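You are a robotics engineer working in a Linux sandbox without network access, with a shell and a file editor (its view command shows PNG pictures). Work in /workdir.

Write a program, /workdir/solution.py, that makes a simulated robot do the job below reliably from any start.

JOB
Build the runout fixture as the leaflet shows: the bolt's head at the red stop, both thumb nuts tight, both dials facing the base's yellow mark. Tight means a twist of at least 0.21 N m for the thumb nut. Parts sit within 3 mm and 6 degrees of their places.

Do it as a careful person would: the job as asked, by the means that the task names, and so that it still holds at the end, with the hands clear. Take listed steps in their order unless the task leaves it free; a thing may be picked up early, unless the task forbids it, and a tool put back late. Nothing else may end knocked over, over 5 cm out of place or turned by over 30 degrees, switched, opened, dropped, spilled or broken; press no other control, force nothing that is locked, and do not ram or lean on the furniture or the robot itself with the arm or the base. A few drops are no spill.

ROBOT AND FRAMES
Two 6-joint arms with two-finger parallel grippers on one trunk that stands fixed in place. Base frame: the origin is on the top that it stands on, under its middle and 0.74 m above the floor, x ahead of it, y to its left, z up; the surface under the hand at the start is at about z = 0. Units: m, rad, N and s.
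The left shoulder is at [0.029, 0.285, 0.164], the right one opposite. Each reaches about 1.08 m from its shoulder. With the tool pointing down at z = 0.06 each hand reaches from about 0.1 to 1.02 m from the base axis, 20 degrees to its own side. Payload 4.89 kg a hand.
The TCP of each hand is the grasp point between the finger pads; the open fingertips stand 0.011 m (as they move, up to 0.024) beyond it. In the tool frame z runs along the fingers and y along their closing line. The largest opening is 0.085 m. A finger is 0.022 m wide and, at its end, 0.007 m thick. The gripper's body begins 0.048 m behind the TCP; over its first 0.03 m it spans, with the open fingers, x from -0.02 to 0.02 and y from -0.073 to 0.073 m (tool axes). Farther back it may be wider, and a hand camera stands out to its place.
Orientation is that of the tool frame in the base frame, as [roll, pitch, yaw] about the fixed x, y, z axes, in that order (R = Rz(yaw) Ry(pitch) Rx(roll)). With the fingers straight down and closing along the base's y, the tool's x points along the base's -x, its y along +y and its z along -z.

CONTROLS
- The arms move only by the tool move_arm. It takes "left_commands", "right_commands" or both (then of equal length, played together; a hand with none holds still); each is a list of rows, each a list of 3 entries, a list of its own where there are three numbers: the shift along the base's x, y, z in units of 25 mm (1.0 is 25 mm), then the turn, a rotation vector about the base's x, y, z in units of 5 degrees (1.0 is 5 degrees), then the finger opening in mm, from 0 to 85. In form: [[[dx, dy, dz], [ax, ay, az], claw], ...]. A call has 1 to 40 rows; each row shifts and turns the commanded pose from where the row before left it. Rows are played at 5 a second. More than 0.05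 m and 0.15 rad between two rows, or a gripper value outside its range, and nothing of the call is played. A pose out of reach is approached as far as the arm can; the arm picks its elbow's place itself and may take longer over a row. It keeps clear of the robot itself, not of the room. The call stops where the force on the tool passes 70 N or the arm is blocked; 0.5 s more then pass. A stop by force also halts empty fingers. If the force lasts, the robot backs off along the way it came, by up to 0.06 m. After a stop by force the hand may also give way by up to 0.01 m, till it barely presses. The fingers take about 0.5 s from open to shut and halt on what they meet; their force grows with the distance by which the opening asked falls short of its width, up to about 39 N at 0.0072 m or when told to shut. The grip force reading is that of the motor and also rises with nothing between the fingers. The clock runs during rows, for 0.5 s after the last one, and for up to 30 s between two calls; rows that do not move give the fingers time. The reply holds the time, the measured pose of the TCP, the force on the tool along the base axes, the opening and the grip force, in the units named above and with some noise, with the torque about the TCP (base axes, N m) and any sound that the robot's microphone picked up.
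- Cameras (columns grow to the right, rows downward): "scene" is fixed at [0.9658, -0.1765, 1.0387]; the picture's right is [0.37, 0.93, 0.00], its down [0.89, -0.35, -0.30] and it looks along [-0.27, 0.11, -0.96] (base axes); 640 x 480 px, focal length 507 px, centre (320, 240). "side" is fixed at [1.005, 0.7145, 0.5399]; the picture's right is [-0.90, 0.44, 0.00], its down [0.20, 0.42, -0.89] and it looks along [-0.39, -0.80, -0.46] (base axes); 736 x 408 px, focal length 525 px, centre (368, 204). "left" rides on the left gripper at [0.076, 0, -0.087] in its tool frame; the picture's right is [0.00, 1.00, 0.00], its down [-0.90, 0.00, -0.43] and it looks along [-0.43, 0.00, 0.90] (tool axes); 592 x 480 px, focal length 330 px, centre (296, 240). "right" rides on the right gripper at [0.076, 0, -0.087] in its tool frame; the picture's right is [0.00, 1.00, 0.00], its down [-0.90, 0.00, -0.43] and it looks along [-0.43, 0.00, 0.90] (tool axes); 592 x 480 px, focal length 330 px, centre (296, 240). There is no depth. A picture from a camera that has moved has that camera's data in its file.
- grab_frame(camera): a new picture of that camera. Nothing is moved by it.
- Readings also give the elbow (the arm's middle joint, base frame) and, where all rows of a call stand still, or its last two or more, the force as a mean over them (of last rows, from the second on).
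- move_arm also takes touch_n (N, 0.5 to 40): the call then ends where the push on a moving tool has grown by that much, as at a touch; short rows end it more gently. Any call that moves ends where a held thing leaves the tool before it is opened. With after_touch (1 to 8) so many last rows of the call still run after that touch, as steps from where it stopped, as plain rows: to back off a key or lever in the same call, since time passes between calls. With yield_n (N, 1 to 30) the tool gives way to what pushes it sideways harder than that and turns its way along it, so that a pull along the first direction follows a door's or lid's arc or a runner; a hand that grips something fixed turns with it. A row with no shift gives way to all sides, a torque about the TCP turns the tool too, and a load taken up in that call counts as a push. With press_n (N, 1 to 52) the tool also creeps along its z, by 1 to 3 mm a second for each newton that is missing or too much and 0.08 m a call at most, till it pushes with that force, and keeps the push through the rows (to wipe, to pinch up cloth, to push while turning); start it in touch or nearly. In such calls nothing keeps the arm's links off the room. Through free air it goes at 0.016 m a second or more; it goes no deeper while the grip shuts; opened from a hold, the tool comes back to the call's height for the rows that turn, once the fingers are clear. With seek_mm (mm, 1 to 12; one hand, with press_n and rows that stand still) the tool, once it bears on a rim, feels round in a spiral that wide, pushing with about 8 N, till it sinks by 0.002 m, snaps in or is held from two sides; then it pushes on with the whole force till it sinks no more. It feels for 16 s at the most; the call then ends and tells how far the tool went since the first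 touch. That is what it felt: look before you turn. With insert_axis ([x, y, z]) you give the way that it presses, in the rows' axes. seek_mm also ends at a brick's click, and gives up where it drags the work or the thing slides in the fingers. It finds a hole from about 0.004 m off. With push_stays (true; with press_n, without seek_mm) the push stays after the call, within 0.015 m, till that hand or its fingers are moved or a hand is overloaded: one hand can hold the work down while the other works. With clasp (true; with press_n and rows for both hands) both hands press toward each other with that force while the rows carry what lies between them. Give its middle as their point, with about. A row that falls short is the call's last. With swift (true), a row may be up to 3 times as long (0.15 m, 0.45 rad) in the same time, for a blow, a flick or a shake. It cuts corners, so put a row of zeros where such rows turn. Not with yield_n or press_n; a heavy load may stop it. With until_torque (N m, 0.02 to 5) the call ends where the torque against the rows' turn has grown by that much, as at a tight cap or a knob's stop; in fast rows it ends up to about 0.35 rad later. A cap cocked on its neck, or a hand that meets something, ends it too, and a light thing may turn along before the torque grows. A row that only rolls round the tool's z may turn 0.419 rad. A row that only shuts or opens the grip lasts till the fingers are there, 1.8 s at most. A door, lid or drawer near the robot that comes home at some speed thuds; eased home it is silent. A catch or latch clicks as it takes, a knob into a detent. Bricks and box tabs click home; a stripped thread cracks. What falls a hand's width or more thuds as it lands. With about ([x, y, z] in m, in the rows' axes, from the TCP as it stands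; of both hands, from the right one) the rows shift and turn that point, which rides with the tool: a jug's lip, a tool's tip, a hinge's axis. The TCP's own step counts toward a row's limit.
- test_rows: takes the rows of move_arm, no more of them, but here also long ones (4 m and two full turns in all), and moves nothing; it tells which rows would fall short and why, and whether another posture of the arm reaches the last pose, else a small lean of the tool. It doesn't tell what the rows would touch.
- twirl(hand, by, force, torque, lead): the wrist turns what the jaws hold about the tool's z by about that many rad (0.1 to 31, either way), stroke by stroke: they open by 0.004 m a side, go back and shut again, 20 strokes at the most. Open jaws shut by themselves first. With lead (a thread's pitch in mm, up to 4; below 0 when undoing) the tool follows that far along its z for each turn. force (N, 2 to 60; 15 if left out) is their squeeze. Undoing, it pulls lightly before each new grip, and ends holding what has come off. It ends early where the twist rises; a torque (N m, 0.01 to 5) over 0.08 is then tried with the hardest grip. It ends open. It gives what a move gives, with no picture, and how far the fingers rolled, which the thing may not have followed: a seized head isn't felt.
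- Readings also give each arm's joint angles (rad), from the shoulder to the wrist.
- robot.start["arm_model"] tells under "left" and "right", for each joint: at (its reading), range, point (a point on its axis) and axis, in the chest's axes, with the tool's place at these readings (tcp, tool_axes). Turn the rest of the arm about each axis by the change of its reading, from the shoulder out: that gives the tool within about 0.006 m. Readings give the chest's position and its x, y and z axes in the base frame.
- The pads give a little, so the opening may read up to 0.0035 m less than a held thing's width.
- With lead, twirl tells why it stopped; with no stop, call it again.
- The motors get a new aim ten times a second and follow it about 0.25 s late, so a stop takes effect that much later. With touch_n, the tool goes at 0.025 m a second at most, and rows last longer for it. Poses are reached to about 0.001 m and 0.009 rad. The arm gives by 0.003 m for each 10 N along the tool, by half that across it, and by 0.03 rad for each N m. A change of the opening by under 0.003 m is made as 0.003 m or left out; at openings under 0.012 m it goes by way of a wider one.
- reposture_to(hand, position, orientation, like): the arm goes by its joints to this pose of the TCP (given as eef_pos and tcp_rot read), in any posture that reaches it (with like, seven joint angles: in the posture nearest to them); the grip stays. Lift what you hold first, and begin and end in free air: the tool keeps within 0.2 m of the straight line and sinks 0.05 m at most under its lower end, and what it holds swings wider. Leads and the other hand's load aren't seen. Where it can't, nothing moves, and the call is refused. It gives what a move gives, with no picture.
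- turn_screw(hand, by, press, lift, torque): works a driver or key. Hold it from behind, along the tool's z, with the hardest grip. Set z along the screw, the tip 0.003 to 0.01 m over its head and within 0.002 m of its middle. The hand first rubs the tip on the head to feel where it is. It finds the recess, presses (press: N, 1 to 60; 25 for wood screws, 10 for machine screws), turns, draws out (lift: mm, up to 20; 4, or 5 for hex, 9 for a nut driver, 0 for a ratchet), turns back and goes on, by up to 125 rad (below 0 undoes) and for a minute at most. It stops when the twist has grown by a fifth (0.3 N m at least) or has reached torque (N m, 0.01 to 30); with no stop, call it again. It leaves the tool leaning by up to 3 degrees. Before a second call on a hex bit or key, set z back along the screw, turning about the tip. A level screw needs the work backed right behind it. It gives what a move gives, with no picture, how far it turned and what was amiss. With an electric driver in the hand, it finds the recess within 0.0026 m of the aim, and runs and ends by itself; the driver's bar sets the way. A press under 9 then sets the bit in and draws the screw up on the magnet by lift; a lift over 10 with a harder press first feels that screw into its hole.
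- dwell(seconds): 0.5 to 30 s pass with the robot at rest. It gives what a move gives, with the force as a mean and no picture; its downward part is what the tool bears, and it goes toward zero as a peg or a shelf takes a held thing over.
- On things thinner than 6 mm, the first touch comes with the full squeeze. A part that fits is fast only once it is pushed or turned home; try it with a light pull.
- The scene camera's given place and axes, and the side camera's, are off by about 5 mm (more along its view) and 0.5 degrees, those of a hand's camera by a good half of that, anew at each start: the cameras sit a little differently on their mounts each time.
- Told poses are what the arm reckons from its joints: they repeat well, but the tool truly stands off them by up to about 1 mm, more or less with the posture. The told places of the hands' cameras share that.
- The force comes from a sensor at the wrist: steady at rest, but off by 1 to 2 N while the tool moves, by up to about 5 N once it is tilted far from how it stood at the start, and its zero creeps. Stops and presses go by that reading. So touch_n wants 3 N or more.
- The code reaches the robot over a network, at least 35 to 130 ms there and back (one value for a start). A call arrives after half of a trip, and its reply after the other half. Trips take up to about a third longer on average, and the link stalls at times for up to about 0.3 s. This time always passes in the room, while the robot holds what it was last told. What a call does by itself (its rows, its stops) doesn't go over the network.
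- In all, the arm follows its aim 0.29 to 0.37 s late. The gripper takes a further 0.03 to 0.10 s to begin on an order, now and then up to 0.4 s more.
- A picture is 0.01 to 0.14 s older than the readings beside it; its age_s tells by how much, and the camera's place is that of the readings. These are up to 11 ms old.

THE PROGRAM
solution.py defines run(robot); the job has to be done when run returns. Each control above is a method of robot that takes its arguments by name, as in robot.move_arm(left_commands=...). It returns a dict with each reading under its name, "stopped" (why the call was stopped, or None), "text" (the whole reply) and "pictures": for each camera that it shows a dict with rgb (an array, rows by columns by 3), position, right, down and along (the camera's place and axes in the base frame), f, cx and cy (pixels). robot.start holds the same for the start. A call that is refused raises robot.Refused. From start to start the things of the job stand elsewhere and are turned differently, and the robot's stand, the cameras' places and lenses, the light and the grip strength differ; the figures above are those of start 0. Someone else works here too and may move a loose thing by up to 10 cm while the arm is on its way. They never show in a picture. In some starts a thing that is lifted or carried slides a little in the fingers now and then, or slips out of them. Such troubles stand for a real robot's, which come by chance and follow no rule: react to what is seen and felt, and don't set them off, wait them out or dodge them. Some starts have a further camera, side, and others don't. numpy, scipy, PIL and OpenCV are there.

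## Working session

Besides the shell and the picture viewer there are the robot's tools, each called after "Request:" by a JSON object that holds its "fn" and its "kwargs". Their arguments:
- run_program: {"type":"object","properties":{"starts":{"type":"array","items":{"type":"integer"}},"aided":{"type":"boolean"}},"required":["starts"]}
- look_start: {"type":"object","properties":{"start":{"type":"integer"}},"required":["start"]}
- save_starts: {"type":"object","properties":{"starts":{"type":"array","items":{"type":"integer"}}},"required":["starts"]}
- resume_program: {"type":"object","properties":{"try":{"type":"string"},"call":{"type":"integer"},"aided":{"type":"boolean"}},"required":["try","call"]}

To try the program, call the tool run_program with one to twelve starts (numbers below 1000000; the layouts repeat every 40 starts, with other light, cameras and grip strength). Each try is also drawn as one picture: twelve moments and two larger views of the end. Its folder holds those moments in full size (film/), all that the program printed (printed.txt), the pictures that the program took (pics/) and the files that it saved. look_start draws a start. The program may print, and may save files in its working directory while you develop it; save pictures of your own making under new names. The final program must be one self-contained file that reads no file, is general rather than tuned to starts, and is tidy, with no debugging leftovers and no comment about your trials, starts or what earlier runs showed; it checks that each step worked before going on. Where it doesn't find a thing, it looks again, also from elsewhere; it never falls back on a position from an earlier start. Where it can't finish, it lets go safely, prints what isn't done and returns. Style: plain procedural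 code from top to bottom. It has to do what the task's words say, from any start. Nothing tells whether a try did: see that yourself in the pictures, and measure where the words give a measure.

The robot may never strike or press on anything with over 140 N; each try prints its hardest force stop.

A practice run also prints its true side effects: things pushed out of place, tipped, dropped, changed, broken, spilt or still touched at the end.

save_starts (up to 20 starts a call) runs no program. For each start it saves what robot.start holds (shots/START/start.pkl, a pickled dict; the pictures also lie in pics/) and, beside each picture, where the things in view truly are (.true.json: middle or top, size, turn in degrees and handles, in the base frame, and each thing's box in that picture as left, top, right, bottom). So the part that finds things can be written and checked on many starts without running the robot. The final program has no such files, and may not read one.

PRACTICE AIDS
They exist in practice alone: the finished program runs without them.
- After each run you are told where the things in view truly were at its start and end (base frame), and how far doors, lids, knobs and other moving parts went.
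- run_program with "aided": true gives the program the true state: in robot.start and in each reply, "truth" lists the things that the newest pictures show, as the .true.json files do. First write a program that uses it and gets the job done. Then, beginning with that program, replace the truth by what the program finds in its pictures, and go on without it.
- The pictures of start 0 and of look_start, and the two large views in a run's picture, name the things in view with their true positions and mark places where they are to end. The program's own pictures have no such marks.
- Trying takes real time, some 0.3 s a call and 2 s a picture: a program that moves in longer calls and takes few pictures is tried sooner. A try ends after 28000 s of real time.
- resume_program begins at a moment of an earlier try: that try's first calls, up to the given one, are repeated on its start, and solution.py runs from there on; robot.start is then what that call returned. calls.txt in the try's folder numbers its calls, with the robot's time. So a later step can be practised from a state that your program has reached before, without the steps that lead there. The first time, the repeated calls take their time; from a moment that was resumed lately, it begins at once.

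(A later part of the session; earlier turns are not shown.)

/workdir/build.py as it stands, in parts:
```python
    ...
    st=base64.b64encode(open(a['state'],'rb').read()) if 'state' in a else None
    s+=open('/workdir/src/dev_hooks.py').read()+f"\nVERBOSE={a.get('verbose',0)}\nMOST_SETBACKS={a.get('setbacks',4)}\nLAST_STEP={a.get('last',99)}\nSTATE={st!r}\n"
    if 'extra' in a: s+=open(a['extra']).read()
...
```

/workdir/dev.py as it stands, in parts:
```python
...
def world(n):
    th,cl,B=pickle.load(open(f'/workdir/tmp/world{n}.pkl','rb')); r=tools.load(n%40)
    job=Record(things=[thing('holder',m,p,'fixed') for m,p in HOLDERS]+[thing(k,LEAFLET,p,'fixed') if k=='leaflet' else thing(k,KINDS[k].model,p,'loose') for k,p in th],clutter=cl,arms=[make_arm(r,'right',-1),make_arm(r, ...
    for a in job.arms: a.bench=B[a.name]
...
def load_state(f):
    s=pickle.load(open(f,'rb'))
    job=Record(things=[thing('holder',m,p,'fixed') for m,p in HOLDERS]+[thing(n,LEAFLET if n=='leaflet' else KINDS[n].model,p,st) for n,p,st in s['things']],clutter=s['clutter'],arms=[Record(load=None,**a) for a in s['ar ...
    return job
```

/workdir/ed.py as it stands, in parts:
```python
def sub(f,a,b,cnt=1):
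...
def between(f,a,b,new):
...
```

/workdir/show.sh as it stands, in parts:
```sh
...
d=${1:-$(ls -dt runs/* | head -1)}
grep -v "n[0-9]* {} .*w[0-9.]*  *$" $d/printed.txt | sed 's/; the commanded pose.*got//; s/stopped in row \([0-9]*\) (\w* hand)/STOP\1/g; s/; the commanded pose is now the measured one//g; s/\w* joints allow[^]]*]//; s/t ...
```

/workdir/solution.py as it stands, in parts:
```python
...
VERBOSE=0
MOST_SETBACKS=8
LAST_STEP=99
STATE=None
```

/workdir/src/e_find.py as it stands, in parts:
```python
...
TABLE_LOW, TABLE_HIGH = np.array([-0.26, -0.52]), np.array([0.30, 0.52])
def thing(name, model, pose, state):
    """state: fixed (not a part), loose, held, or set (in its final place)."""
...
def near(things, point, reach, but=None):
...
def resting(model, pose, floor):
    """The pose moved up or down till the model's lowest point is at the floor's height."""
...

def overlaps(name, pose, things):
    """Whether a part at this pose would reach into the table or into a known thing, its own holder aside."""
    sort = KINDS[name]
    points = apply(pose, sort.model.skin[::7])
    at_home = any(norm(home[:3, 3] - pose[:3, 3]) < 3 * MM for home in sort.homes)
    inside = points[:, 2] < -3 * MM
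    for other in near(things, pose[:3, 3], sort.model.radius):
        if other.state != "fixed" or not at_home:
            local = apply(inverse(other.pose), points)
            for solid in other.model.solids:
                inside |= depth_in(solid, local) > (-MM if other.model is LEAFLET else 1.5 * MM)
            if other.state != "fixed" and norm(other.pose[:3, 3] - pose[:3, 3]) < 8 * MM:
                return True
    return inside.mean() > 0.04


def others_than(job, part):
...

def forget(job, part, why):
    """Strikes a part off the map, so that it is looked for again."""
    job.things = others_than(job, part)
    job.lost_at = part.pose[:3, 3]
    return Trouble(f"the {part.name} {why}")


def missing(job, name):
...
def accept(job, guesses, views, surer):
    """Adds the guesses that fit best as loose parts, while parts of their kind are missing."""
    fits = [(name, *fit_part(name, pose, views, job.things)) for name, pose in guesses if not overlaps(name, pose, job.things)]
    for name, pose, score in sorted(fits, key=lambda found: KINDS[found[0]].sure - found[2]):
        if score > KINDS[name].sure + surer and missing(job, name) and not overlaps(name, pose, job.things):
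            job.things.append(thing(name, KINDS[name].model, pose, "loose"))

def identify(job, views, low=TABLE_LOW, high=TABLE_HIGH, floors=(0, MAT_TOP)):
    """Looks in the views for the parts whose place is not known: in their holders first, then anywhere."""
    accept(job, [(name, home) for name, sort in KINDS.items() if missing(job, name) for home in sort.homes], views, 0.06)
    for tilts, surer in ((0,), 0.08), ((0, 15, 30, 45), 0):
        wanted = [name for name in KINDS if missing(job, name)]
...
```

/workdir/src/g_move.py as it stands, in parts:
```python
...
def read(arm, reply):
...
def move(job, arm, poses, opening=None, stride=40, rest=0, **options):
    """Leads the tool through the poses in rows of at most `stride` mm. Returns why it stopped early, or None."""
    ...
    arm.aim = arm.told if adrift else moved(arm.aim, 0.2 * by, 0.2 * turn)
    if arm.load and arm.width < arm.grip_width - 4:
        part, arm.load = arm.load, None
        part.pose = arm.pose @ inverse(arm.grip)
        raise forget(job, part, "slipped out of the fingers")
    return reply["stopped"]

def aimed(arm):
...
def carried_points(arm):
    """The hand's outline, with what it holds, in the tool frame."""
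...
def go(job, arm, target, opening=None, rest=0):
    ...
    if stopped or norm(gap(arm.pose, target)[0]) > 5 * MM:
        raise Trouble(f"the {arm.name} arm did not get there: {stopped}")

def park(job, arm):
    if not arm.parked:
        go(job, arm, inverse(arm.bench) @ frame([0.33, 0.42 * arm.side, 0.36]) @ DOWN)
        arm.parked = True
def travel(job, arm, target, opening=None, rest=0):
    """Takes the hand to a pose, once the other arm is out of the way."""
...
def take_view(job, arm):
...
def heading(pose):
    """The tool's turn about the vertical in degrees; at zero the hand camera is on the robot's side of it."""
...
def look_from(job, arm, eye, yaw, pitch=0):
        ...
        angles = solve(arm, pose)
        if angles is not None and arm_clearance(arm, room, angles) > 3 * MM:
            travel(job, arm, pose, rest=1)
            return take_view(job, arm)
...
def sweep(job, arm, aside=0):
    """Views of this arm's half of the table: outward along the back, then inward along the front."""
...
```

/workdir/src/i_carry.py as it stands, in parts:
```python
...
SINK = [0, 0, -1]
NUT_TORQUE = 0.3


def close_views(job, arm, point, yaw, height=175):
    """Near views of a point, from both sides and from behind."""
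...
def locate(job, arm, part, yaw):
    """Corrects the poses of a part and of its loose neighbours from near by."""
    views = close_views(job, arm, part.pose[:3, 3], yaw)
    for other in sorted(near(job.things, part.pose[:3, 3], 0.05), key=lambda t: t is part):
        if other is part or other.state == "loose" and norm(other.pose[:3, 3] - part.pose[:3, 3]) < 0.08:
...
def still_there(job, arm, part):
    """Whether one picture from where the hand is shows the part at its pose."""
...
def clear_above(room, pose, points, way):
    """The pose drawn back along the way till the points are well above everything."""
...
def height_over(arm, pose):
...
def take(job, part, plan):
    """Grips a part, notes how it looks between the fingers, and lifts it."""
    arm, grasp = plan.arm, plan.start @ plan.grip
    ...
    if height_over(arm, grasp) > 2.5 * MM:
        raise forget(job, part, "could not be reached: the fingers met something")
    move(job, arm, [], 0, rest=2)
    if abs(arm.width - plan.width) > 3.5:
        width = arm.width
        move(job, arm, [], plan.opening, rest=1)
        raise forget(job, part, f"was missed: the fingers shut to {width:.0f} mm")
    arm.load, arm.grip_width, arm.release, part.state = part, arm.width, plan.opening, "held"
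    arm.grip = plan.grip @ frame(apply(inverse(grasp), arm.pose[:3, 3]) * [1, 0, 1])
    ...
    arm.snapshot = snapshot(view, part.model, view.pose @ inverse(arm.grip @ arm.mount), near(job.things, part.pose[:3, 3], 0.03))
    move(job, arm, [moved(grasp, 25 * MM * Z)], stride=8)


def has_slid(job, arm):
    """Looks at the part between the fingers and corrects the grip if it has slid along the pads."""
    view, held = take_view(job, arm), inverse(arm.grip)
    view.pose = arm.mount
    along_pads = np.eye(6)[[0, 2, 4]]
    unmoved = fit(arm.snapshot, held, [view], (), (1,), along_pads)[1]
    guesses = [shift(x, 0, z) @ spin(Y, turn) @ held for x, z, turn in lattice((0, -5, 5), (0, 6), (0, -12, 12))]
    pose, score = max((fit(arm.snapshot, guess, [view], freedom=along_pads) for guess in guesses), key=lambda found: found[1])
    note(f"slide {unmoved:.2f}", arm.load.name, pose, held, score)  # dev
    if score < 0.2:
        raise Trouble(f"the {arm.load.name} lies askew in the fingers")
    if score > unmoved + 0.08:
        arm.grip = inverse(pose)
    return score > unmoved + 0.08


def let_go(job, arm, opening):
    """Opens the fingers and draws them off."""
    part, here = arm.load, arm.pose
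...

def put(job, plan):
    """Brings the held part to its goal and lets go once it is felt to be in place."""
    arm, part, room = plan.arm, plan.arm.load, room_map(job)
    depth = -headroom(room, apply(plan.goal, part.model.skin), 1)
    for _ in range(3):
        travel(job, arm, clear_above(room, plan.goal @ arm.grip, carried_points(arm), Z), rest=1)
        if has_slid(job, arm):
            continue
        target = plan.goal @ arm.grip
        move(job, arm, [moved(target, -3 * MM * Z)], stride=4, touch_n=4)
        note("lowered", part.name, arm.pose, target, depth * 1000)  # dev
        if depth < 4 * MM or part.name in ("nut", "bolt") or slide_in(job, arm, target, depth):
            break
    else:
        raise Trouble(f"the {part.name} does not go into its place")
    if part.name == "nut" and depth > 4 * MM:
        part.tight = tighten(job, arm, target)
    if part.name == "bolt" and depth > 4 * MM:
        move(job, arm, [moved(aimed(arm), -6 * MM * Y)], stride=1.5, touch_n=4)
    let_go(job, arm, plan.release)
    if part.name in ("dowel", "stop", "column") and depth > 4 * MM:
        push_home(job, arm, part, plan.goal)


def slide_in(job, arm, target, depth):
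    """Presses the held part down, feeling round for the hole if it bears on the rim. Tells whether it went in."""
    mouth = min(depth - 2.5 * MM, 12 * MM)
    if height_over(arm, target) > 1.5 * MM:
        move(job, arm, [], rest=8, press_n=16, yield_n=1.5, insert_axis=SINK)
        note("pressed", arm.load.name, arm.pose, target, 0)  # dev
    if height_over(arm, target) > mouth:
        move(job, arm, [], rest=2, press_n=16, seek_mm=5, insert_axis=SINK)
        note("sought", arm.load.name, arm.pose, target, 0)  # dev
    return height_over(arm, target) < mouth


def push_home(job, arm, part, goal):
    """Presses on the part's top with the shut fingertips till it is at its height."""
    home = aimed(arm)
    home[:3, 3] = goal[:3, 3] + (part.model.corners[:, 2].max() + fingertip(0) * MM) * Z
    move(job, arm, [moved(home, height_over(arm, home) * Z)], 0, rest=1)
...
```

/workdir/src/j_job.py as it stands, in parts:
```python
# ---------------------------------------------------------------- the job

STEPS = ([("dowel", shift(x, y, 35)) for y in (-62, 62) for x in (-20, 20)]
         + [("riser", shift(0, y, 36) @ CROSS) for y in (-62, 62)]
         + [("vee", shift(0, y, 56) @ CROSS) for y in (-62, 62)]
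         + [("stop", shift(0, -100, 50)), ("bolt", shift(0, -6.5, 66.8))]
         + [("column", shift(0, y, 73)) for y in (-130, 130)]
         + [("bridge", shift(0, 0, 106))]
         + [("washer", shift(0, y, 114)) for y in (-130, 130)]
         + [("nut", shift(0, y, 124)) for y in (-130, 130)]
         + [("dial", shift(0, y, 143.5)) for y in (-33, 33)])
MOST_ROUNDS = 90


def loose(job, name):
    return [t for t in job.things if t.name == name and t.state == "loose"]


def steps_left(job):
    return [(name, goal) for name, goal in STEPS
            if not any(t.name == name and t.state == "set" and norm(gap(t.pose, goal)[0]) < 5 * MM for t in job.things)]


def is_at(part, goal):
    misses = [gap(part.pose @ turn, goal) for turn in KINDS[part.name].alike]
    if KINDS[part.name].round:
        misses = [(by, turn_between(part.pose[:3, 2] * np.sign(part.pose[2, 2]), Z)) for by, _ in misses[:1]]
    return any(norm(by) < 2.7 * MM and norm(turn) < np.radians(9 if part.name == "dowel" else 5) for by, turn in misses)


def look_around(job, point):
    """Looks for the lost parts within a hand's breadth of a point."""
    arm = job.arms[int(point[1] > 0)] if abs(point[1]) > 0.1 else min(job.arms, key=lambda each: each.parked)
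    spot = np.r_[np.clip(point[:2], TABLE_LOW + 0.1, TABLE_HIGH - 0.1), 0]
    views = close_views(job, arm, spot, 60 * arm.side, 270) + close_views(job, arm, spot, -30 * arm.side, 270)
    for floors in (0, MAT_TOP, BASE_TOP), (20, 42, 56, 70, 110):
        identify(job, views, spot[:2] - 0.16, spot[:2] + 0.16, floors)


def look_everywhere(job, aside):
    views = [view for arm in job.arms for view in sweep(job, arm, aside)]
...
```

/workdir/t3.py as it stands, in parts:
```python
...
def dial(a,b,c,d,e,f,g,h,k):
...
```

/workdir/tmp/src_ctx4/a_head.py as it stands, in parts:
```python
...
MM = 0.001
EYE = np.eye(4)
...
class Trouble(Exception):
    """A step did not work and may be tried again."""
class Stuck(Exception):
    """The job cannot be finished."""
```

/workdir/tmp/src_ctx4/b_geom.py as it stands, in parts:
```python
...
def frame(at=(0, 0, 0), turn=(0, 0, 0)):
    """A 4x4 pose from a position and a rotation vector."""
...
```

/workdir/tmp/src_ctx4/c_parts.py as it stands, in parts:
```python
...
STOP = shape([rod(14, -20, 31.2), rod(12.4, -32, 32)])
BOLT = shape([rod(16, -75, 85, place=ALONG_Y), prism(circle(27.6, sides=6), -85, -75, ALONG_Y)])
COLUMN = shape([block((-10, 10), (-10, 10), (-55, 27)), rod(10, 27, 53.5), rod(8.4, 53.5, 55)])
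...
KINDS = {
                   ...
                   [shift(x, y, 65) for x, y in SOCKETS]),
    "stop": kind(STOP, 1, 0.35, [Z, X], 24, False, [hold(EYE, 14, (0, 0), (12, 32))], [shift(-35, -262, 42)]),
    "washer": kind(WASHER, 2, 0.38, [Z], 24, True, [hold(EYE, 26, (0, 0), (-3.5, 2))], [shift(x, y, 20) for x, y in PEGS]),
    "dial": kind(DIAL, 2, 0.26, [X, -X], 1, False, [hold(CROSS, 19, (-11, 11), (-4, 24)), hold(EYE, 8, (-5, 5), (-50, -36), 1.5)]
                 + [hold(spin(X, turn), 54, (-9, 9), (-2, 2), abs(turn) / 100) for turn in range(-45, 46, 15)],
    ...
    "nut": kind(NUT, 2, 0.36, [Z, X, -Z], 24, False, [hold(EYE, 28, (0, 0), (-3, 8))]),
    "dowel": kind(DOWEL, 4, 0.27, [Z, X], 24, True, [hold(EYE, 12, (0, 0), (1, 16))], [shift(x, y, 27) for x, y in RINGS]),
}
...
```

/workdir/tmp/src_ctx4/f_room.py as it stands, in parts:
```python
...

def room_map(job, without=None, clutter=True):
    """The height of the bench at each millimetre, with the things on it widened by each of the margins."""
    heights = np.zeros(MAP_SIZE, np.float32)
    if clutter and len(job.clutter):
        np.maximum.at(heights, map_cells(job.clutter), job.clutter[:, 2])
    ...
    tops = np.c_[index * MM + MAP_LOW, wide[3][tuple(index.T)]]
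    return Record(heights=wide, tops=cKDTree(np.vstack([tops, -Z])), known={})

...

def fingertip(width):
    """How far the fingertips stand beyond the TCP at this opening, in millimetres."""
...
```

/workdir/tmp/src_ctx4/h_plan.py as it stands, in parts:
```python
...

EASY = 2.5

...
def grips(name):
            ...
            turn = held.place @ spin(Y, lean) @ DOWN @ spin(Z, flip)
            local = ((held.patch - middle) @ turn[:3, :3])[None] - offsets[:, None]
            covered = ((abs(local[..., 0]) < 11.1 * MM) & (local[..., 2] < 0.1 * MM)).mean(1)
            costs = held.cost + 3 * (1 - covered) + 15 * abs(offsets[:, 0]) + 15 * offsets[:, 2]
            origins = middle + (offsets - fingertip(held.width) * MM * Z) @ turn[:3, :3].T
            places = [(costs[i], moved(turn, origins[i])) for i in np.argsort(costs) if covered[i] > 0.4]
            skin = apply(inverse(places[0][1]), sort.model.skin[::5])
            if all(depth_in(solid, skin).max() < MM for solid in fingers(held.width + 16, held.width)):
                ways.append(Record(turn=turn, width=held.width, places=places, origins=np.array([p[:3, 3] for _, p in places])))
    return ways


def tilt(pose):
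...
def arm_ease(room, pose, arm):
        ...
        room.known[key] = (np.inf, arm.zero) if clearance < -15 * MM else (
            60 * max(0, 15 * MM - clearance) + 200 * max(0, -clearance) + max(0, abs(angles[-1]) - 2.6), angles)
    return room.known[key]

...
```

View /workdir/tmp/a.png

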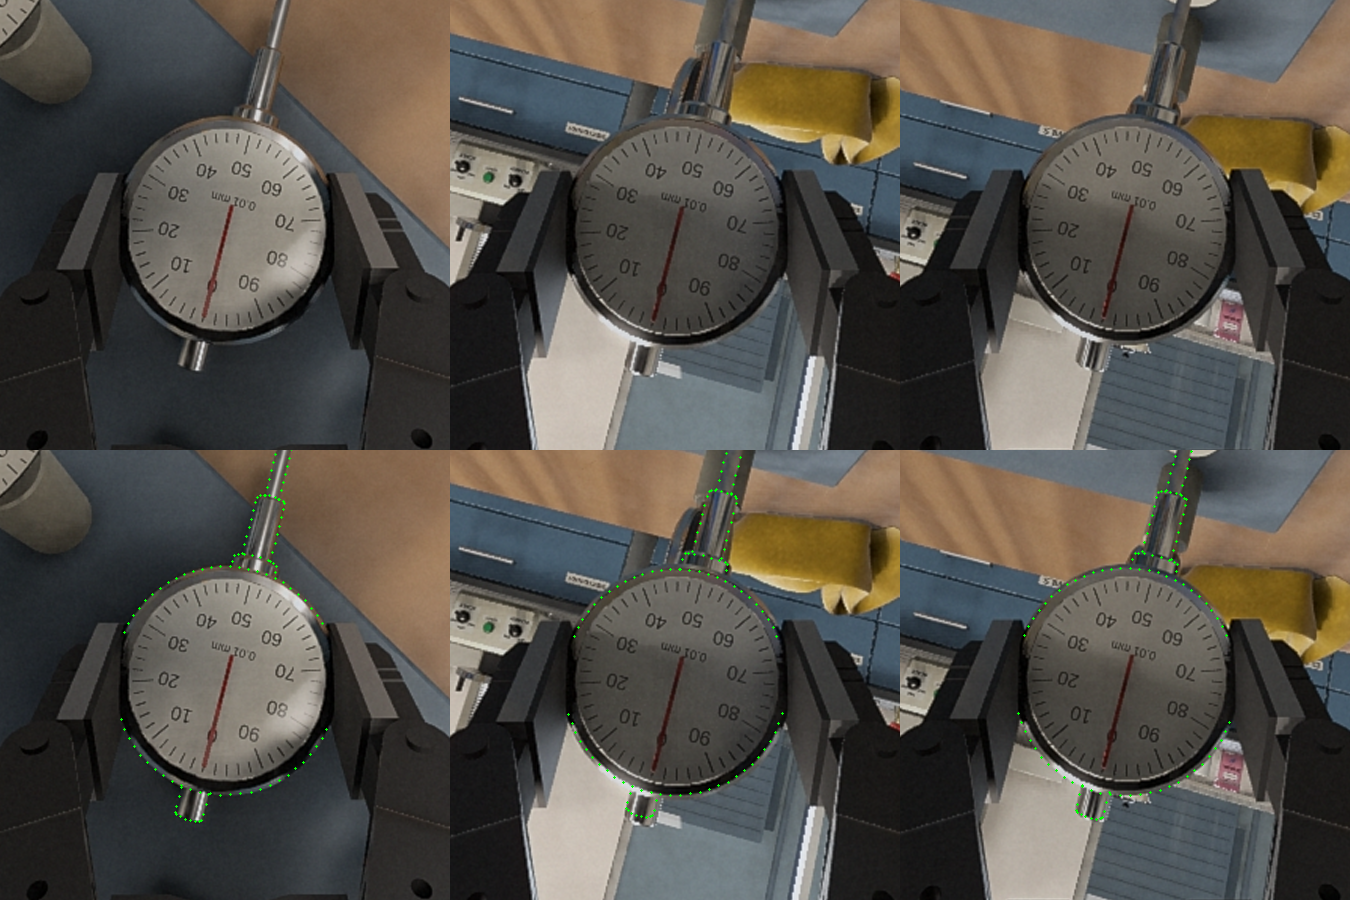

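```bash
cd /workdir && python - <<'EOF'
from ed import *
# ---- parts
sub('c_parts.py','''BOLT = shape([rod(16, -75, 85, place=ALONG_Y), prism(circle(27.6, sides=6), -85, -75, ALONG_Y)])''',
'''BOLT = shape([rod(15.7, -75, 83.3, place=ALONG_Y), rod(12, 83.3, 85, place=ALONG_Y), rod(22, -85, -84.2, place=ALONG_Y),
              prism(circle(27.4, sides=6), -84.2, -75.6, ALONG_Y)])''')
sub('c_parts.py','''hold(CROSS, 19, (-11, 11), (-4, 24)), hold(EYE, 8, (-5, 5), (-50, -36), 1.5)]''','''hold(CROSS, 19, (-11, 11), (-4, 24), -1), hold(EYE, 8, (-5, 5), (-50, -36), 4)]''')
sub('c_parts.py','''"dowel": kind(DOWEL, 4, 0.27, [Z, X], 24, True, [hold(EYE, 12, (0, 0), (1, 16))], [shift(x, y, 27) for x, y in RINGS]),''',
'''"dowel": kind(DOWEL, 4, 0.27, [Z, X], 24, True, [hold(EYE, 12, (0, 0), (1, 16)), hold(ALONG_Y, 34, (-4, 4), (-4, 4), 2)],
                  [shift(x, y, 27) for x, y in RINGS]),''')
sub('c_parts.py','''"stop": kind(STOP, 1, 0.35, [Z, X], 24, False, [hold(EYE, 14, (0, 0), (12, 32))], [shift(-35, -262, 42)]),''',
'''"stop": kind(STOP, 1, 0.35, [Z, X], 24, False, [hold(EYE, 14, (0, 0), (12, 32)), hold(ALONG_Y, 64, (-4, 4), (-4, 4), 2)],
                 [shift(-35, -262, 42)]),''')
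s=open('src/j_job.py').read(); i=s.index('STEPS = ('); j=s.index('MOST_ROUNDS')
steps=s[i:j].replace('-6.5, 66.8','-7.7, 67')
open('src/j_job.py','w').write(s[:i]+s[j:])
s=open('src/c_parts.py').read().rstrip('\n')+'\n\n# The leaflet\'s steps in their order, each with the pose in which the part is to end.\n'+steps+'\n\n'
open('src/c_parts.py','w').write(s)

# ---- finding
sub('e_find.py','''def forget(job, part, why):
    """Strikes a part off the map, so that it is looked for again."""
    job.things = others_than(job, part)
    job.lost_at = part.pose[:3, 3]
''','''def forget(job, part, why):
    """Strikes a part off the map, so that it is looked for again, and believed less readily at the same spot."""
    job.things = others_than(job, part)
    job.doubted.append(part)
    job.searches = [(part.pose[:3, 3], 60), (None, 0.03), (part.pose[:3, 3], 15)]
''')
sub('e_find.py','''    for name, pose, score in sorted(fits, key=lambda found: KINDS[found[0]].sure - found[2]):
        if score > KINDS[name].sure + surer and missing(job, name) and not overlaps(name, pose, job.things):
''','''    doubts = [KINDS[name].sure - score + 0.03 * sum(t.name == name and norm(gap(t.pose, pose)[0]) < 8 * MM for t in job.doubted)
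              for name, pose, score in fits]
    for (name, pose, _), doubt in sorted(zip(fits, doubts), key=lambda pair: pair[1]):
        if doubt < -surer and missing(job, name) and not overlaps(name, pose, job.things):
            note("found", name, pose, pose, KINDS[name].sure - doubt)  # dev
''')
sub('e_find.py','''    """Looks in the views for the parts whose place is not known: in their holders first, then anywhere."""
    accept(job, [(name, home) for name, sort in KINDS.items() if missing(job, name) for home in sort.homes], views, 0.06)
''','''    """Looks in the views for the parts whose place is not known: in their holders and places first, then anywhere."""
    begun = STEPS[:sum(t.state == "set" for t in job.things) + 2]
    likely = [(name, home) for name, sort in KINDS.items() for home in sort.homes] + begun
    accept(job, [(name, pose) for name, pose in likely if missing(job, name)], views, 0.08)
''')
sub('e_find.py','''    at_home = any(norm(home[:3, 3] - pose[:3, 3]) < 3 * MM for home in sort.homes)
    inside = points[:, 2] < -3 * MM
    for other in near(things, pose[:3, 3], sort.model.radius):
        if other.state != "fixed" or not at_home:
            local = apply(inverse(other.pose), points)
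            for solid in other.model.solids:
                inside |= depth_in(solid, local) > (-MM if other.model is LEAFLET else 1.5 * MM)
            if other.state != "fixed" and norm(other.pose[:3, 3] - pose[:3, 3]) < 8 * MM:
                return True
    return inside.mean() > 0.04
''','''    seats = [*sort.homes, *(goal for step, goal in STEPS if step == name)]
    seated = any(is_started(pose, seat) for seat in seats)
    inside = points[:, 2] < -3 * MM
    for other in near(things, pose[:3, 3], sort.model.radius):
        if other.state == "loose" or other.name == name or not seated:
            local = apply(inverse(other.pose), points)
            for solid in other.model.solids:
                inside |= depth_in(solid, local) > (-MM if other.model is LEAFLET else 1.5 * MM)
            if other.state != "fixed" and norm(other.pose[:3, 3] - pose[:3, 3]) < 8 * MM:
                return True
    return inside.mean() > 0.04
''')
sub('e_find.py','''def overlaps(name, pose, things):
    """Whether a part at this pose would reach into the table or into a known thing, its own holder aside."""''',
'''def is_started(pose, seat):
    """Whether a part at this pose is in line with a seat and in it, though perhaps not all the way."""
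    by = gap(seat, pose)[0]
    return norm(by[:2]) < 3 * MM and -3 * MM < by[2] < 10.5 * MM


def overlaps(name, pose, things):
    """Whether a part at this pose would reach into the table or into a known thing, its own seat aside."""''')

# ---- room
sub('f_room.py','''tops=cKDTree(np.vstack([tops, -Z])), known={})''','''tops=cKDTree(np.vstack([tops, -Z])), shunned=job.shunned, known={})''')
sub('f_room.py','''def room_map(job, without=None, clutter=True):''','''def room_map(job, without=None):''')
sub('f_room.py','''    if clutter and len(job.clutter):''','''    if len(job.clutter):''')
sub('f_room.py','''def fingertip(width):''','''def failures(room, arm, pose):
    """How often something has gone wrong with this hand at, above or below about this pose."""
    gaps = [gap(pose, other) for name, other in room.shunned if name == arm.name]
    return sum(norm(by[:2]) < 0.02 and norm(turn) < 0.35 for by, turn in gaps)


def fingertip(width):''')

# ---- moving
sub('g_move.py','''    if arm.load and arm.width < arm.grip_width - 4:
        part, arm.load = arm.load, None
        part.pose = arm.pose @ inverse(arm.grip)
        raise forget(job, part, "slipped out of the fingers")
''','''    if arm.load and arm.width < 3:
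        part, arm.load = arm.load, None
        part.pose = arm.pose @ inverse(arm.grip)
        raise forget(job, part, "slipped out of the fingers")
    if arm.load and abs(arm.width - arm.grip_width) > 4:
        arm.grip_width = arm.width
        raise Trouble(f"the {arm.load.name} has turned in the fingers")
''')
sub('g_move.py','''        raise Trouble(f"the {arm.name} arm did not get there: {stopped}")''','''        job.shunned.append((arm.name, target))
        raise Trouble(f"the {arm.name} arm did not get there ({stopped or 'it fell short'})")''')
sub('g_move.py','frame([0.33, 0.42 * arm.side, 0.36])','frame([0.26, 0.6 * arm.side, 0.42])')
sub('g_move.py','''arm_clearance(arm, room, angles) > 3 * MM:
            travel''','''arm_clearance(arm, room, angles) > 3 * MM and not failures(room, arm, pose):
            travel''')

# ---- planning
between('h_plan.py','''            local = ((held.patch - middle)''','''    return ways''','''            local = ((held.patch - middle) @ turn[:3, :3])[None] - offsets[:, None]
            covered, after_sliding = (((abs(local[..., 0]) < 11.1 * MM) & (local[..., 2] < end * MM)).mean(1) for end in (0.1, -6.9))
            costs = held.cost + 2.5 * (1 - covered) + 0.8 * (1 - after_sliding) + 15 * abs(offsets[:, 0]) + 15 * offsets[:, 2]
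            origins = middle + (offsets - fingertip(held.width) * MM * Z) @ turn[:3, :3].T
            skin = sort.model.skin[::5] @ turn[:3, :3]
            behind = skin[abs(skin[:, 0] - middle @ turn[:3, 0]) < 35 * MM, 2].min() - origins @ turn[:3, 2]
            places = [(costs[i], moved(turn, origins[i])) for i in np.argsort(costs) if covered[i] > 0.4 and behind[i] > -45 * MM]
            skin = apply(inverse(places[0][1]), sort.model.skin[::5]) if places else None
            if places and all(depth_in(solid, skin).max() < MM for solid in fingers(held.width + 16, held.width)):
                ways.append(Record(turn=turn, width=held.width, places=places, origins=np.array([p[:3, 3] for _, p in places])))
''')
sub('h_plan.py','''max(0, abs(angles[-1]) - 2.6), angles)''','''max(0, abs(angles[-1]) - 2.6)
            + 2 * failures(room, arm, pose), angles)''')
sub('h_plan.py','EASY = 2.5','EASY = 3')

# ---- carrying
sub('i_carry.py','''    views = close_views(job, arm, part.pose[:3, 3], yaw)
''','''    views = close_views(job, arm, part.pose[:3, 3], yaw, 230 if part.model.radius > 0.08 else 175)
''')
sub('i_carry.py','''NUT_TORQUE = 0.3
''','''NUT_TORQUE = 0.3
PUSHED = ("dowel", "stop", "column")
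WASHER_DROP = 6
''')
sub('i_carry.py','''    """Grips a part, notes how it looks between the fingers, and lifts it."""''','''    """Grips a part and notes how it looks between the fingers."""''')
sub('i_carry.py','''        raise forget(job, part, "could not be reached''','''        job.shunned.append((arm.name, grasp))
        raise forget(job, part, "could not be reached''')
sub('i_carry.py','''        width = arm.width
        move(job, arm, [], plan.opening, rest=1)
''','''        width = arm.width
        job.shunned.append((arm.name, grasp))
        move(job, arm, [], plan.opening, rest=1)
''')
sub('i_carry.py','''    arm.load, arm.grip_width, arm.release, part.state = part, arm.width, plan.opening, "held"''','''    arm.load, arm.grip_width, part.state = part, arm.width, "held"''')
sub('i_carry.py','''    move(job, arm, [moved(grasp, 25 * MM * Z)], stride=8)
''','')
between('i_carry.py','def has_slid(','def let_go(','''def has_slid(job, arm):
    """Looks at the part between the fingers and corrects the grip if it has slid along the pads or turned on them."""
    view, held = take_view(job, arm), inverse(arm.grip)
    view.pose = arm.mount
    best, score = held, fit(arm.snapshot, held, [view], (), (1,), np.eye(6)[[0, 2, 4]])[1]
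    for turns, freedom, surer in ((0,), [0, 2], 0.06), ((-16, -8, 0, 8, 16), [0, 2, 4], 0.1):
        guesses = [moved(shift(x, 0, z) @ held, turn=np.radians(turn) * Y) for x, z, turn in lattice((0, -4, 4), (0, 4, 8), turns)]
        pose, rival = max((fit(arm.snapshot, guess, [view], freedom=np.eye(6)[freedom]) for guess in guesses), key=lambda found: found[1])
        note(f"slide {score:.2f}", arm.load.name, pose, held, rival)  # dev
        if rival > score + surer:
            best, score = pose, rival
    if score < 0.2:
        raise Trouble(f"the {arm.load.name} lies askew in the fingers")
    arm.grip = inverse(best)
    return best is not held


''')
between('i_carry.py','def put(',None,'''def put(job, plan):
    """Lifts the held part, brings it to its goal and lets go once it is felt to be in place."""
    arm, part, room = plan.arm, plan.arm.load, room_map(job)
    depth = -headroom(room, apply(plan.goal, part.model.skin), 1)
    inserted = depth > 4 * MM
    goal = shift(0, 1.8 * (part.name == "bolt" and inserted), 0) @ plan.goal
    move(job, arm, [moved(aimed(arm), 25 * MM * Z)], stride=8)
    for _ in range(4):
        travel(job, arm, clear_above(room, goal @ arm.grip, carried_points(arm), Z), rest=1)
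        if has_slid(job, arm):
            continue
        target = goal @ arm.grip
        move(job, arm, [moved(target, -3 * MM * Z)], stride=4, touch_n=4)
        note("lowered", part.name, arm.pose, target, depth * 1000)  # dev
        if not inserted or part.name in ("nut", "bolt") or slide_in(job, arm, target, depth):
            break
    else:
        job.shunned.append((arm.name, goal @ arm.grip))
        raise Trouble(f"the {part.name} does not go into its place")
    if inserted and part.name == "nut":
        tighten(job, arm, target)
    if inserted and part.name == "bolt":
        move(job, arm, [moved(plan.goal @ arm.grip, height_over(arm, target) * Z)], rest=1)
    let_go(job, arm, plan.release)
    if inserted and part.name in PUSHED:
        push_home(job, arm, part, plan.goal)


def slide_in(job, arm, target, depth):
    """Presses the held part down, feeling round for the hole where it bears on a rim. Tells whether it went in."""
    mouth, sinking = min(depth - 2.5 * MM, 12 * MM), True
    for _ in range(5):
        before = height_over(arm, target)
        if before < (1.5 * MM if sinking else mouth):
            break
        if sinking:
            move(job, arm, [], rest=8, press_n=16, yield_n=1.5, insert_axis=SINK)
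            note("pressed", arm.load.name, arm.pose, target, 0)  # dev
            sinking = before - 4 * MM > height_over(arm, target) > mouth
        else:
            move(job, arm, [], rest=2, press_n=16, seek_mm=5, insert_axis=SINK)
            note("sought", arm.load.name, arm.pose, target, 0)  # dev
            if height_over(arm, target) > before - 4 * MM:
                break
    return height_over(arm, target) < mouth


def top_press(part, goal, hand):
    """The hand's pose when its shut fingertips rest on the part at its goal."""
    return moved(hand, goal[:3, 3] + (part.model.corners[:, 2].max() + fingertip(0) * MM) * Z - hand[:3, 3])


def push_home(job, arm, part, goal):
    """Presses on the part's top with the shut fingertips till it is at its height."""
    home = top_press(part, goal, aimed(arm))
    move(job, arm, [moved(home, height_over(arm, home) * Z)], 0, rest=1)
    move(job, arm, [home], stride=4, touch_n=4)
    for force in 24, 36, 50:
        move(job, arm, [], rest=7, press_n=force, yield_n=1.5)
        note("pushed", part.name, arm.pose, home, force)  # dev
        if height_over(arm, home) < 0.8 * MM:
            break
    part.pose = moved(goal, height_over(arm, home) * Z)
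    move(job, arm, [moved(aimed(arm), 25 * MM * Z)], 28, stride=12, rest=1)


def twirl(job, arm, by):
    reply = job.robot.twirl(hand=arm.name, by=by, force=15, torque=NUT_TORQUE * (1 if by > 0 else 2), lead=1.5 * np.sign(by))
    read(arm, reply)
    arm.aim = arm.told
    note(f"twirled {reply['fingers rolled']} {reply['stopped']} w{arm.width}", "nut", arm.pose, arm.pose, 0)  # dev
    return reply["stopped"] or ""


def tighten(job, arm, target):
    """Screws the held nut down and notes whether the torque was reached."""
    for _ in range(5):
        stopped = twirl(job, arm, 31)
        if stopped or height_over(arm, target) < -4 * MM:
            break
    arm.load.tight = "torque asked" in stopped


def finish(job, part, plan):
    """Drives home a part that already stands in its place. A nut that went tight too early is first eased back."""
    arm = plan.arm
    if part.name == "nut":
        take(job, part, plan)
        if part.tight:
            twirl(job, arm, -7)
        tighten(job, arm, plan.goal @ arm.grip)
        let_go(job, arm, plan.release)
    else:
        travel(job, arm, moved(top_press(part, plan.goal, plan.goal @ plan.grip), 25 * MM * Z), 0)
        push_home(job, arm, part, plan.goal)


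def is_at(part, goal):
    if KINDS[part.name].round:
        return norm(gap(part.pose, goal)[0]) < 2.6 * MM and abs(part.pose[:3, 2] @ goal[:3, 2]) > np.cos(np.radians(10))
    misses = [gap(part.pose @ turn, goal) for turn in KINDS[part.name].alike]
    return any(norm(by) < 2.6 * MM and norm(turn) < np.radians(5) for by, turn in misses)


def confirm(job, arm, part, goal):
    """Makes sure by sight where a part lies that has just been let go."""
    if not (is_at(part, goal) and still_there(job, arm, part)):
        locate(job, arm, part, heading(arm.pose))


def carry(job, part, goals, most_tilt=0):
    """Takes a part one step toward one of the goals, or out of the way if there are none. Tells whether it found a way."""
    drop = shift(0, 0, WASHER_DROP * (part.name == "washer"))
    goals = [drop @ goal for goal in goals]
    plan = plan_step(room_map(job, part), job.arms, part, goals, most_tilt)
    if plan:
        locate(job, plan.arm, part, heading(plan.start @ plan.grip))
        plan = plan_step(room_map(job, part), [plan.arm], part, goals, most_tilt)
    if not plan:
        return False
    print("plan", part.name, plan.arm.name, plan.final, round(plan.cost, 1), tilt(plan.start @ plan.grip).round(), tilt(plan.goal @ plan.grip).round(), plan.width, plan.opening, plan.release, (inverse(plan.grip)[:3, 3] * 1000).round())  # dev
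    if plan.final and part.name in (*PUSHED, "nut") and is_started(part.pose, plan.goal):
        finish(job, part, plan)
    else:
        take(job, part, plan)
        put(job, plan)
    if plan.final and part.name == "washer":
        part.pose = plan.goal = inverse(drop) @ plan.goal
    confirm(job, plan.arm, part, plan.goal)
    return True


''')

open('src/j_job.py','w').write('''# ---------------------------------------------------------------- the job

MOST_ROUNDS = 100


def loose(job, name=None):
    return [t for t in job.things if name in (None, t.name) and t.state == "loose"]


def steps_left(job):
    return [(name, goal) for name, goal in STEPS if not any(t.state == "set" and t.pose is goal for t in job.things)]


def tick_off(job):
    """Counts a step as done once its part has been seen in place and, if it is a nut, felt to be tight."""
    for name, goal in steps_left(job):
        for part in [t for t in loose(job, name) if is_at(t, goal) and (t.tight or name != "nut")][:1]:
            part.pose, part.state = goal, "set"
            job.sweeps = 0


def arm_for(job, point):
    return job.arms[int(point[1] > 0)] if abs(point[1]) > 0.1 else min(job.arms, key=lambda arm: arm.parked)


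def look_around(job, point, yaw):
    """Looks for the lost parts within a hand's breadth of a point, on the table and on the fixture."""
    arm = arm_for(job, point)
    spot = np.r_[np.clip(point[:2], TABLE_LOW + 0.1, TABLE_HIGH - 0.1), 0]
    views = close_views(job, arm, spot, yaw * arm.side, 270) + close_views(job, arm, spot, (yaw - 90) * arm.side, 270)
    identify(job, views, spot[:2] - 0.16, spot[:2] + 0.16, (0, MAT_TOP, BASE_TOP))
    identify(job, views, np.array([-0.06, -0.17]), np.array([0.06, 0.17]), (42, 56, 70, 112))


def look_everywhere(job, aside):
    views = [view for arm in job.arms for view in sweep(job, arm, aside)]
    identify(job, views, floors=(0, MAT_TOP, BASE_TOP))


def look_for_lost(job):
    """Makes the next search for a lost part: about the point where it was, or all over the table."""
    (point, variation), *job.searches = job.searches
    if point is None:
        look_everywhere(job, variation)
    else:
        look_around(job, point, variation)
    if not missing(job, job.doubted[-1].name):
        job.searches = []


def inspect(job):
    """Looks again at the fitted parts that no later one covers; one that is out of place counts as loose again."""
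    fitted = [t for _, goal in STEPS for t in job.things if t.pose is goal]
    for number, part in enumerate(fitted):
        goal = part.pose
        if all(norm(apply(t.pose, t.model.skin)[:, :2] - goal[:2, 3]).min() > 2 * MM for t in fitted[number + 1:]):
            arm = arm_for(job, goal[:3, 3])
            locate(job, arm, part, 45 * arm.side)
            if is_at(part, goal):
                part.pose = goal
            else:
                part.state = "loose"
    job.inspected = len(steps_left(job))


def burden(job, part):
    """A loose part that lies over this one, or None."""
    own = apply(part.pose, part.model.skin[::3])
    below = cKDTree(own[:, :2])
    for other in near(loose(job), part.pose[:3, 3], part.model.radius, part):
        points = apply(other.pose, other.model.skin[::3])
        over = below.query(points[:, :2])[0] < 1.5 * MM
        under = cKDTree(points[:, :2]).query(own[:, :2])[0] < 1.5 * MM
        if over.sum() > 5 and points[over, 2].mean() > own[under, 2].mean() + 2 * MM:
            return other
    return None


def on_base(part):
    return (abs(apply(part.pose, part.model.skin)[:, :2]) < np.array([40, 150]) * MM).all(1).any()


def next_part(job, name, goal):
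    """The part to move next and its goals. Dials are stood on their posts first, where they can be gripped from above;
    what lies on the base or on a wanted part is taken out of the way."""
    lying = [dial for dial in loose(job, "dial") if dial.pose[2, 2] < 0.9]
    strays = [t for t in loose(job) if t.name != name and on_base(t)]
    part = min(lying or strays or loose(job, name),
               key=lambda t: norm(gap(t.pose, goal)[0]) - t.pose[2, 2] ** 2 + 5 * bool(burden(job, t)) - 2 * on_base(t))
    if burden(job, part):
        return burden(job, part), [], 0
    if lying:
        posts = [home for home in KINDS["dial"].homes if not overlaps("dial", home, others_than(job, part))]
        return part, [post @ turn for post in posts for turn in (EYE, spin(Z, 180))], 60
    return part, [] if strays else [goal @ turn for turn in KINDS[name].turns], 0


def advance(job, name, goal):
    """Does the next thing that helps this step on; where the fingers have no room, that is to move a neighbour."""
    part, goals, most_tilt = next_part(job, name, goal)
    if not carry(job, part, goals, most_tilt):
        neighbours = near(loose(job), part.pose[:3, 3], part.model.radius + 0.04, part)
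        if not any(carry(job, t, []) for t in sorted(neighbours, key=lambda t: norm(gap(t.pose, part.pose)[0]))):
            raise forget(job, part, "leaves no room for the fingers")


def set_down(job, arm):
    """Lays what the hand holds on a free part of the mat, if the grip allows in a way in which it lies still."""
    room, part = room_map(job), arm.load
    part.pose = aimed(arm) @ inverse(arm.grip)
    still = [place @ turn for place in free_places(room, part) for turn in KINDS[part.name].alike]
    as_held = [resting(part.model, moved(part.pose, spot - part.pose[:3, 3]), MAT_TOP) for spot in free_spots(room, part)]
    for places, lift in (still, 0), (as_held, 10):
        poses = [shift(0, 0, lift) @ place @ arm.grip for place in places]
        for pose in sorted((pose for pose in poses if tilt(pose) < 62), key=lambda pose: norm(np.r_[gap(arm.pose, pose)])):
            ease, opening = hand_ease(room, pose, round(arm.width))
            if ease < 1 and arm_ease(room, pose, arm)[0] < 1.5:
                travel(job, arm, moved(clear_above(room, pose, carried_points(arm), Z), 30 * MM * Z))
                move(job, arm, [moved(pose, -15 * MM * Z)], stride=4, touch_n=4)
                let_go(job, arm, opening)
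                return locate(job, arm, part, heading(arm.pose))
    raise Stuck(f"there is no room to lay the {part.name} down")


def recover(job):
    """After a mishap: raises the hand at work and sets down what it holds."""
    for arm in job.arms:
        if not arm.parked and arm.pose[2, 3] < 0.22:
            higher = moved(aimed(arm), min(0.07, 0.22 - arm.pose[2, 3]) * Z)
            move(job, arm, [clear_above(room_map(job), higher, carried_points(arm), Z)], stride=10)
        if arm.load:
            set_down(job, arm)


def work(job):
    """Does one round of work. Tells whether the fixture is finished."""
    tick_off(job)
    left = steps_left(job)
    if len(STEPS) - len(left) >= LAST_STEP: return True  # dev
    if job.searches:
        lost_at = job.doubted[-1].pose[:3, 3]
        job.disturbed |= job.doubted[-1].state == "held" and (abs(lost_at[:2]) < (0.12, 0.23)).all()
        look_for_lost(job)
    elif job.disturbed or not left:
        job.disturbed = False
        inspect(job)
        return not steps_left(job)
    elif loose(job, left[0][0]):
        advance(job, *left[0])
    elif job.sweeps < 4:
        job.sweeps += 1
        look_everywhere(job, (0.06, 0.03, -0.03, 0)[job.sweeps - 1])
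    else:
        raise Stuck(f"a {left[0][0]} cannot be found")
    checkpoint(job)  # dev
    return False


def build(job):
    """Works through the steps in the leaflet's order, trying again where something goes wrong."""
    shaken = False
    for _ in range(MOST_ROUNDS):
        try:
            if shaken:
                recover(job)
                shaken = False
            if work(job):
                return
        except (Trouble, job.robot.Refused) as trouble:
            print(f"Trying again: {trouble}.")
            setback(job)  # dev
            shaken = True
    raise Stuck("too much went wrong")


def stand_clear(job):
    """Lays down what a hand still holds and draws both arms back."""
    for _ in range(3):
        try:
            recover(job)
            for arm in job.arms:
                park(job, arm)
            return
        except (Trouble, Stuck, job.robot.Refused) as trouble:
            print(f"Could not stand clear: {trouble}.")


def run(robot):
    job = Record(robot=robot, arms=[make_arm(robot.start, "right", -1), make_arm(robot.start, "left", 1)],
                 things=[], clutter=[], doubted=[], shunned=[], searches=[], sweeps=0, disturbed=False)
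    try:
        survey(job)
        build(job)
    except (Trouble, Stuck, robot.Refused) as trouble:
        print(f"Stopped: {trouble}.")
    stand_clear(job)
    finished(job)  # dev
    left = [name for name, _ in steps_left(job)]
    print("Not fitted: " + ", ".join(left) + "." if left else "The fixture is built.")
''')
sub('j_job.py','''    job.inspected = len(steps_left(job))
''','')
EOF
cat > src/dev_hooks.py <<'EOF'


# ---- development hooks
import pickle as _pickle, base64 as _b64, time as _time, traceback as _tb, builtins as _bi, resource as _res, os as _os
np.set_printoptions(suppress=True, linewidth=220, precision=1)
_S = Record(calls=0, views=[], time=0, truth=None, setbacks=0, log=None, last=None)


def print(*a):
    _S.log = _S.log or open("log.txt", "w")
    line = " ".join(str(x) for x in a)
    _S.log.write(line + "\n"); _S.log.flush()
    if line.startswith(("Stopped", "Not fitted", "The fix", "END", "Traceback", "Could not")):
        _bi.print(line[-600:])


class _Counted:
    def __init__(self, robot):
        self.robot, self.start, self.Refused = robot, robot.start, robot.Refused

    def __getattr__(self, name):
        def call(**k):
            _S.calls += 1
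            r = getattr(self.robot, name)(**k)
            _S.time = r.get("time", _S.time)
            _S.truth = r.get("truth", _S.truth)
            _S.last = r
            return r
        return call


def trace(job, arm, reply, rows, options):
    short = norm(gap(arm.aim, arm.told)[0]) > 4 * MM
    if options or reply["stopped"] or VERBOSE or short:
        extra = reply["text"] if VERBOSE > 1 or "seek_mm" in options or short and not options else ""
        extra = " ".join(l for l in extra.split("\n") if not l.startswith(("left_", "right_", "chest", "time")))
        print(f"  #{_S.calls} t{_S.time:.0f} {arm.name[0]} n{len(rows)} {options} at{arm.pose[:3, 3] * 1000} err{gap(arm.aim, arm.told)[0] * 1000} F{arm.force} T{arm.torque * 100} g{arm.squeeze} w{arm.width:.1f} {reply['stopped'] or ''} {extra}")


def note(what, name, pose, was, score):
    by, turn = gap(was, pose)
    print(f"  #{_S.calls} t{_S.time:.0f} {what} {name} at{pose[:3, 3] * 1000} d{by * 1000} r{np.degrees(turn)} s{score:.2f}" + (f" up{pose[2, :3]}" if what == "found" else ""))


def _things(job):
    return [(t.name, t.pose, t.state) for t in job.things if t.name != "holder"]


def keep_view(job, arm, view):
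    _S.views.append(dict(call=_S.calls, arm=arm.name, told=view.told, f=view.f, centre=view.centre, width=arm.width, grip=arm.grip if arm.load else None,
                         load=arm.load and arm.load.name, bench=arm.bench, mount=arm.mount, things=_things(job), truth=_S.truth))


def checkpoint(job):
    tick_off(job)
    state = dict(calls=_S.calls, things=_things(job), tight=[t.tight for t in job.things if t.name != "holder"], clutter=job.clutter, searches=job.searches,
                 doubted=[(t.name, t.pose, t.state) for t in job.doubted], shunned=job.shunned, arms=[{k: v for k, v in vars(a).items() if k != "load"} for a in job.arms])
    _pickle.dump(state, open(f"state{_S.calls}.pkl", "wb"))
    _pickle.dump(_S.views, open("views.pkl", "wb"))
    print(f"CHECKPOINT call {_S.calls} done {len(STEPS) - len(steps_left(job))} t{_S.time:.0f} cpu{_time.process_time():.0f} missing {[n for n in KINDS if missing(job, n)]}")


def restore(job):
    if not STATE:
        return None
    state = _pickle.loads(_b64.b64decode(STATE))
    _S.calls = state["calls"]
    job.clutter, job.searches, job.shunned = state["clutter"], state.get("searches", []), state.get("shunned", [])
    job.doubted = [thing(n, KINDS[n].model, p, s) for n, p, s in state.get("doubted", [])]
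    job.things = [thing("holder", m, p, "fixed") for m, p in HOLDERS] + [thing(n, LEAFLET if n == "leaflet" else KINDS[n].model, p, s) for n, p, s in state["things"]]
    job.arms = [Record(load=None, **a) for a in state["arms"]]
    for t in job.things:
        if t.state == "set":
            t.tight = True
            t.pose = min((g for n, g in STEPS if n == t.name), key=lambda g: norm(gap(g, t.pose)[0]))
    return True


_make_arm, _run, _survey, _tighten = make_arm, run, survey, tighten


def make_arm(start, name, side):
    return None if STATE else _make_arm(start, name, side)


def survey(job):
    if QUICK:
        for name, goal in STEPS:
            if name == "nut":
                goal[2, 3] += 7.5 * MM
    if not restore(job):
        _survey(job)
        checkpoint(job)


def tighten(job, arm, target):
    if not QUICK:
        return _tighten(job, arm, target)
    twirl(job, arm, 5)
    arm.load.tight = True


def setback(job):
    _S.setbacks += 1
    print(f"   (at #{_S.calls} t{_S.time:.0f})")
    if _S.setbacks > MOST_SETBACKS:
        raise Stuck("dev: too many setbacks")


def truths(r, job):
    T = r.get("truth")
    if not T:
        return []
    T = T["things"] if isinstance(T, dict) else T
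    back = inverse(job.arms[0].bench)
    yaw = np.degrees(gap(EYE, job.arms[0].bench)[1][2])
    return [(t["name"], apply(back, np.array(t["centre"])) * 1000, t.get("tilt"), round((t.get("yaw") or 0) - yaw)) for t in T if "centre" in t]


def finished(job):
    if "truth" in job.robot.start:
        for t in truths(job.robot.grab_frame(camera="scene"), job):
            print("TRUE", *t)


def run(robot):
    try:
        _run(_Counted(robot))
    except Exception:
        print(_tb.format_exc())
    _pickle.dump(_S.views, open("views.pkl", "wb"))
    print(f"END call {_S.calls} t{_S.time:.0f} cpu{_time.process_time():.0f} setbacks {_S.setbacks} mem {_res.getrusage(0).ru_maxrss // 1000} cores {_os.cpu_count()}")
EOF
sed -i "s/LAST_STEP={a.get('last',99)}/QUICK={a.get('quick',0)}\\\\nLAST_STEP={a.get('last',99)}/" build.py; sed -i 's/\$d\/printed.txt/$(ls $d\/log.txt $d\/printed.txt 2>\/dev\/null | head -1)/' show.sh
sed -i "s/clutter=cl,arms/clutter=cl,shunned=[],doubted=[],arms/; s/,lost_at=None)/,shunned=[],doubted=[])/" dev.py; python build.py quick=1; cat t16.py
```

```text
1717 lines
exec(open('dev.py').read())
np.set_printoptions(suppress=True,linewidth=200,precision=0)
def desc(p): return f"{p.arm.name[0]} c{p.cost:.1f} t{tilt(p.start@p.grip):.0f}/{tilt(p.goal@p.grip):.0f} w{p.width}/{p.opening}/{p.release}" if p else 'NONE'
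for n in map(int,sys.argv[1:]):
    job=world(n); out=[]; T=time.time()
    D=sorted([t for t in job.things if t.name=='dial'],key=lambda t:-t.pose[2,3])
    for name,goal in [('post',0),('post',1)]+GOALS:
        parts=[t for t in job.things if t.name==name and t.state=='loose'] if name!='post' else [D[goal]]
        if not parts: continue
        part=parts[0]
        G=[goal@s for s in KINDS[name].turns] if name!='post' else [h@t for h in KINDS['dial'].homes if not overlaps('dial',h,[t for t in job.things if t is not part]) for t in (EYE,spin(Z,180))]
        for k in range(3):
            t=time.time(); p=plan_step(room_map(job,part),job.arms,part,G,60 if name=='post' else 0)
            if not p or not p.final or p.cost>1.5 or time.time()-t>3: out.append(f'{name if p and p.final else name.upper()} {desc(p)} {time.time()-t:.0f}s'+('' if p and p.final else f' {p.goal[:3,3]*1000 if p else part.pose[:3,3]*1000}'))
            if not p: break
            part.pose=p.goal
            if p.final: break
        if name!='post': part.pose=goal; part.state='set'
    print(n,round(time.time()-T),' | '.join(out),flush=True)
```

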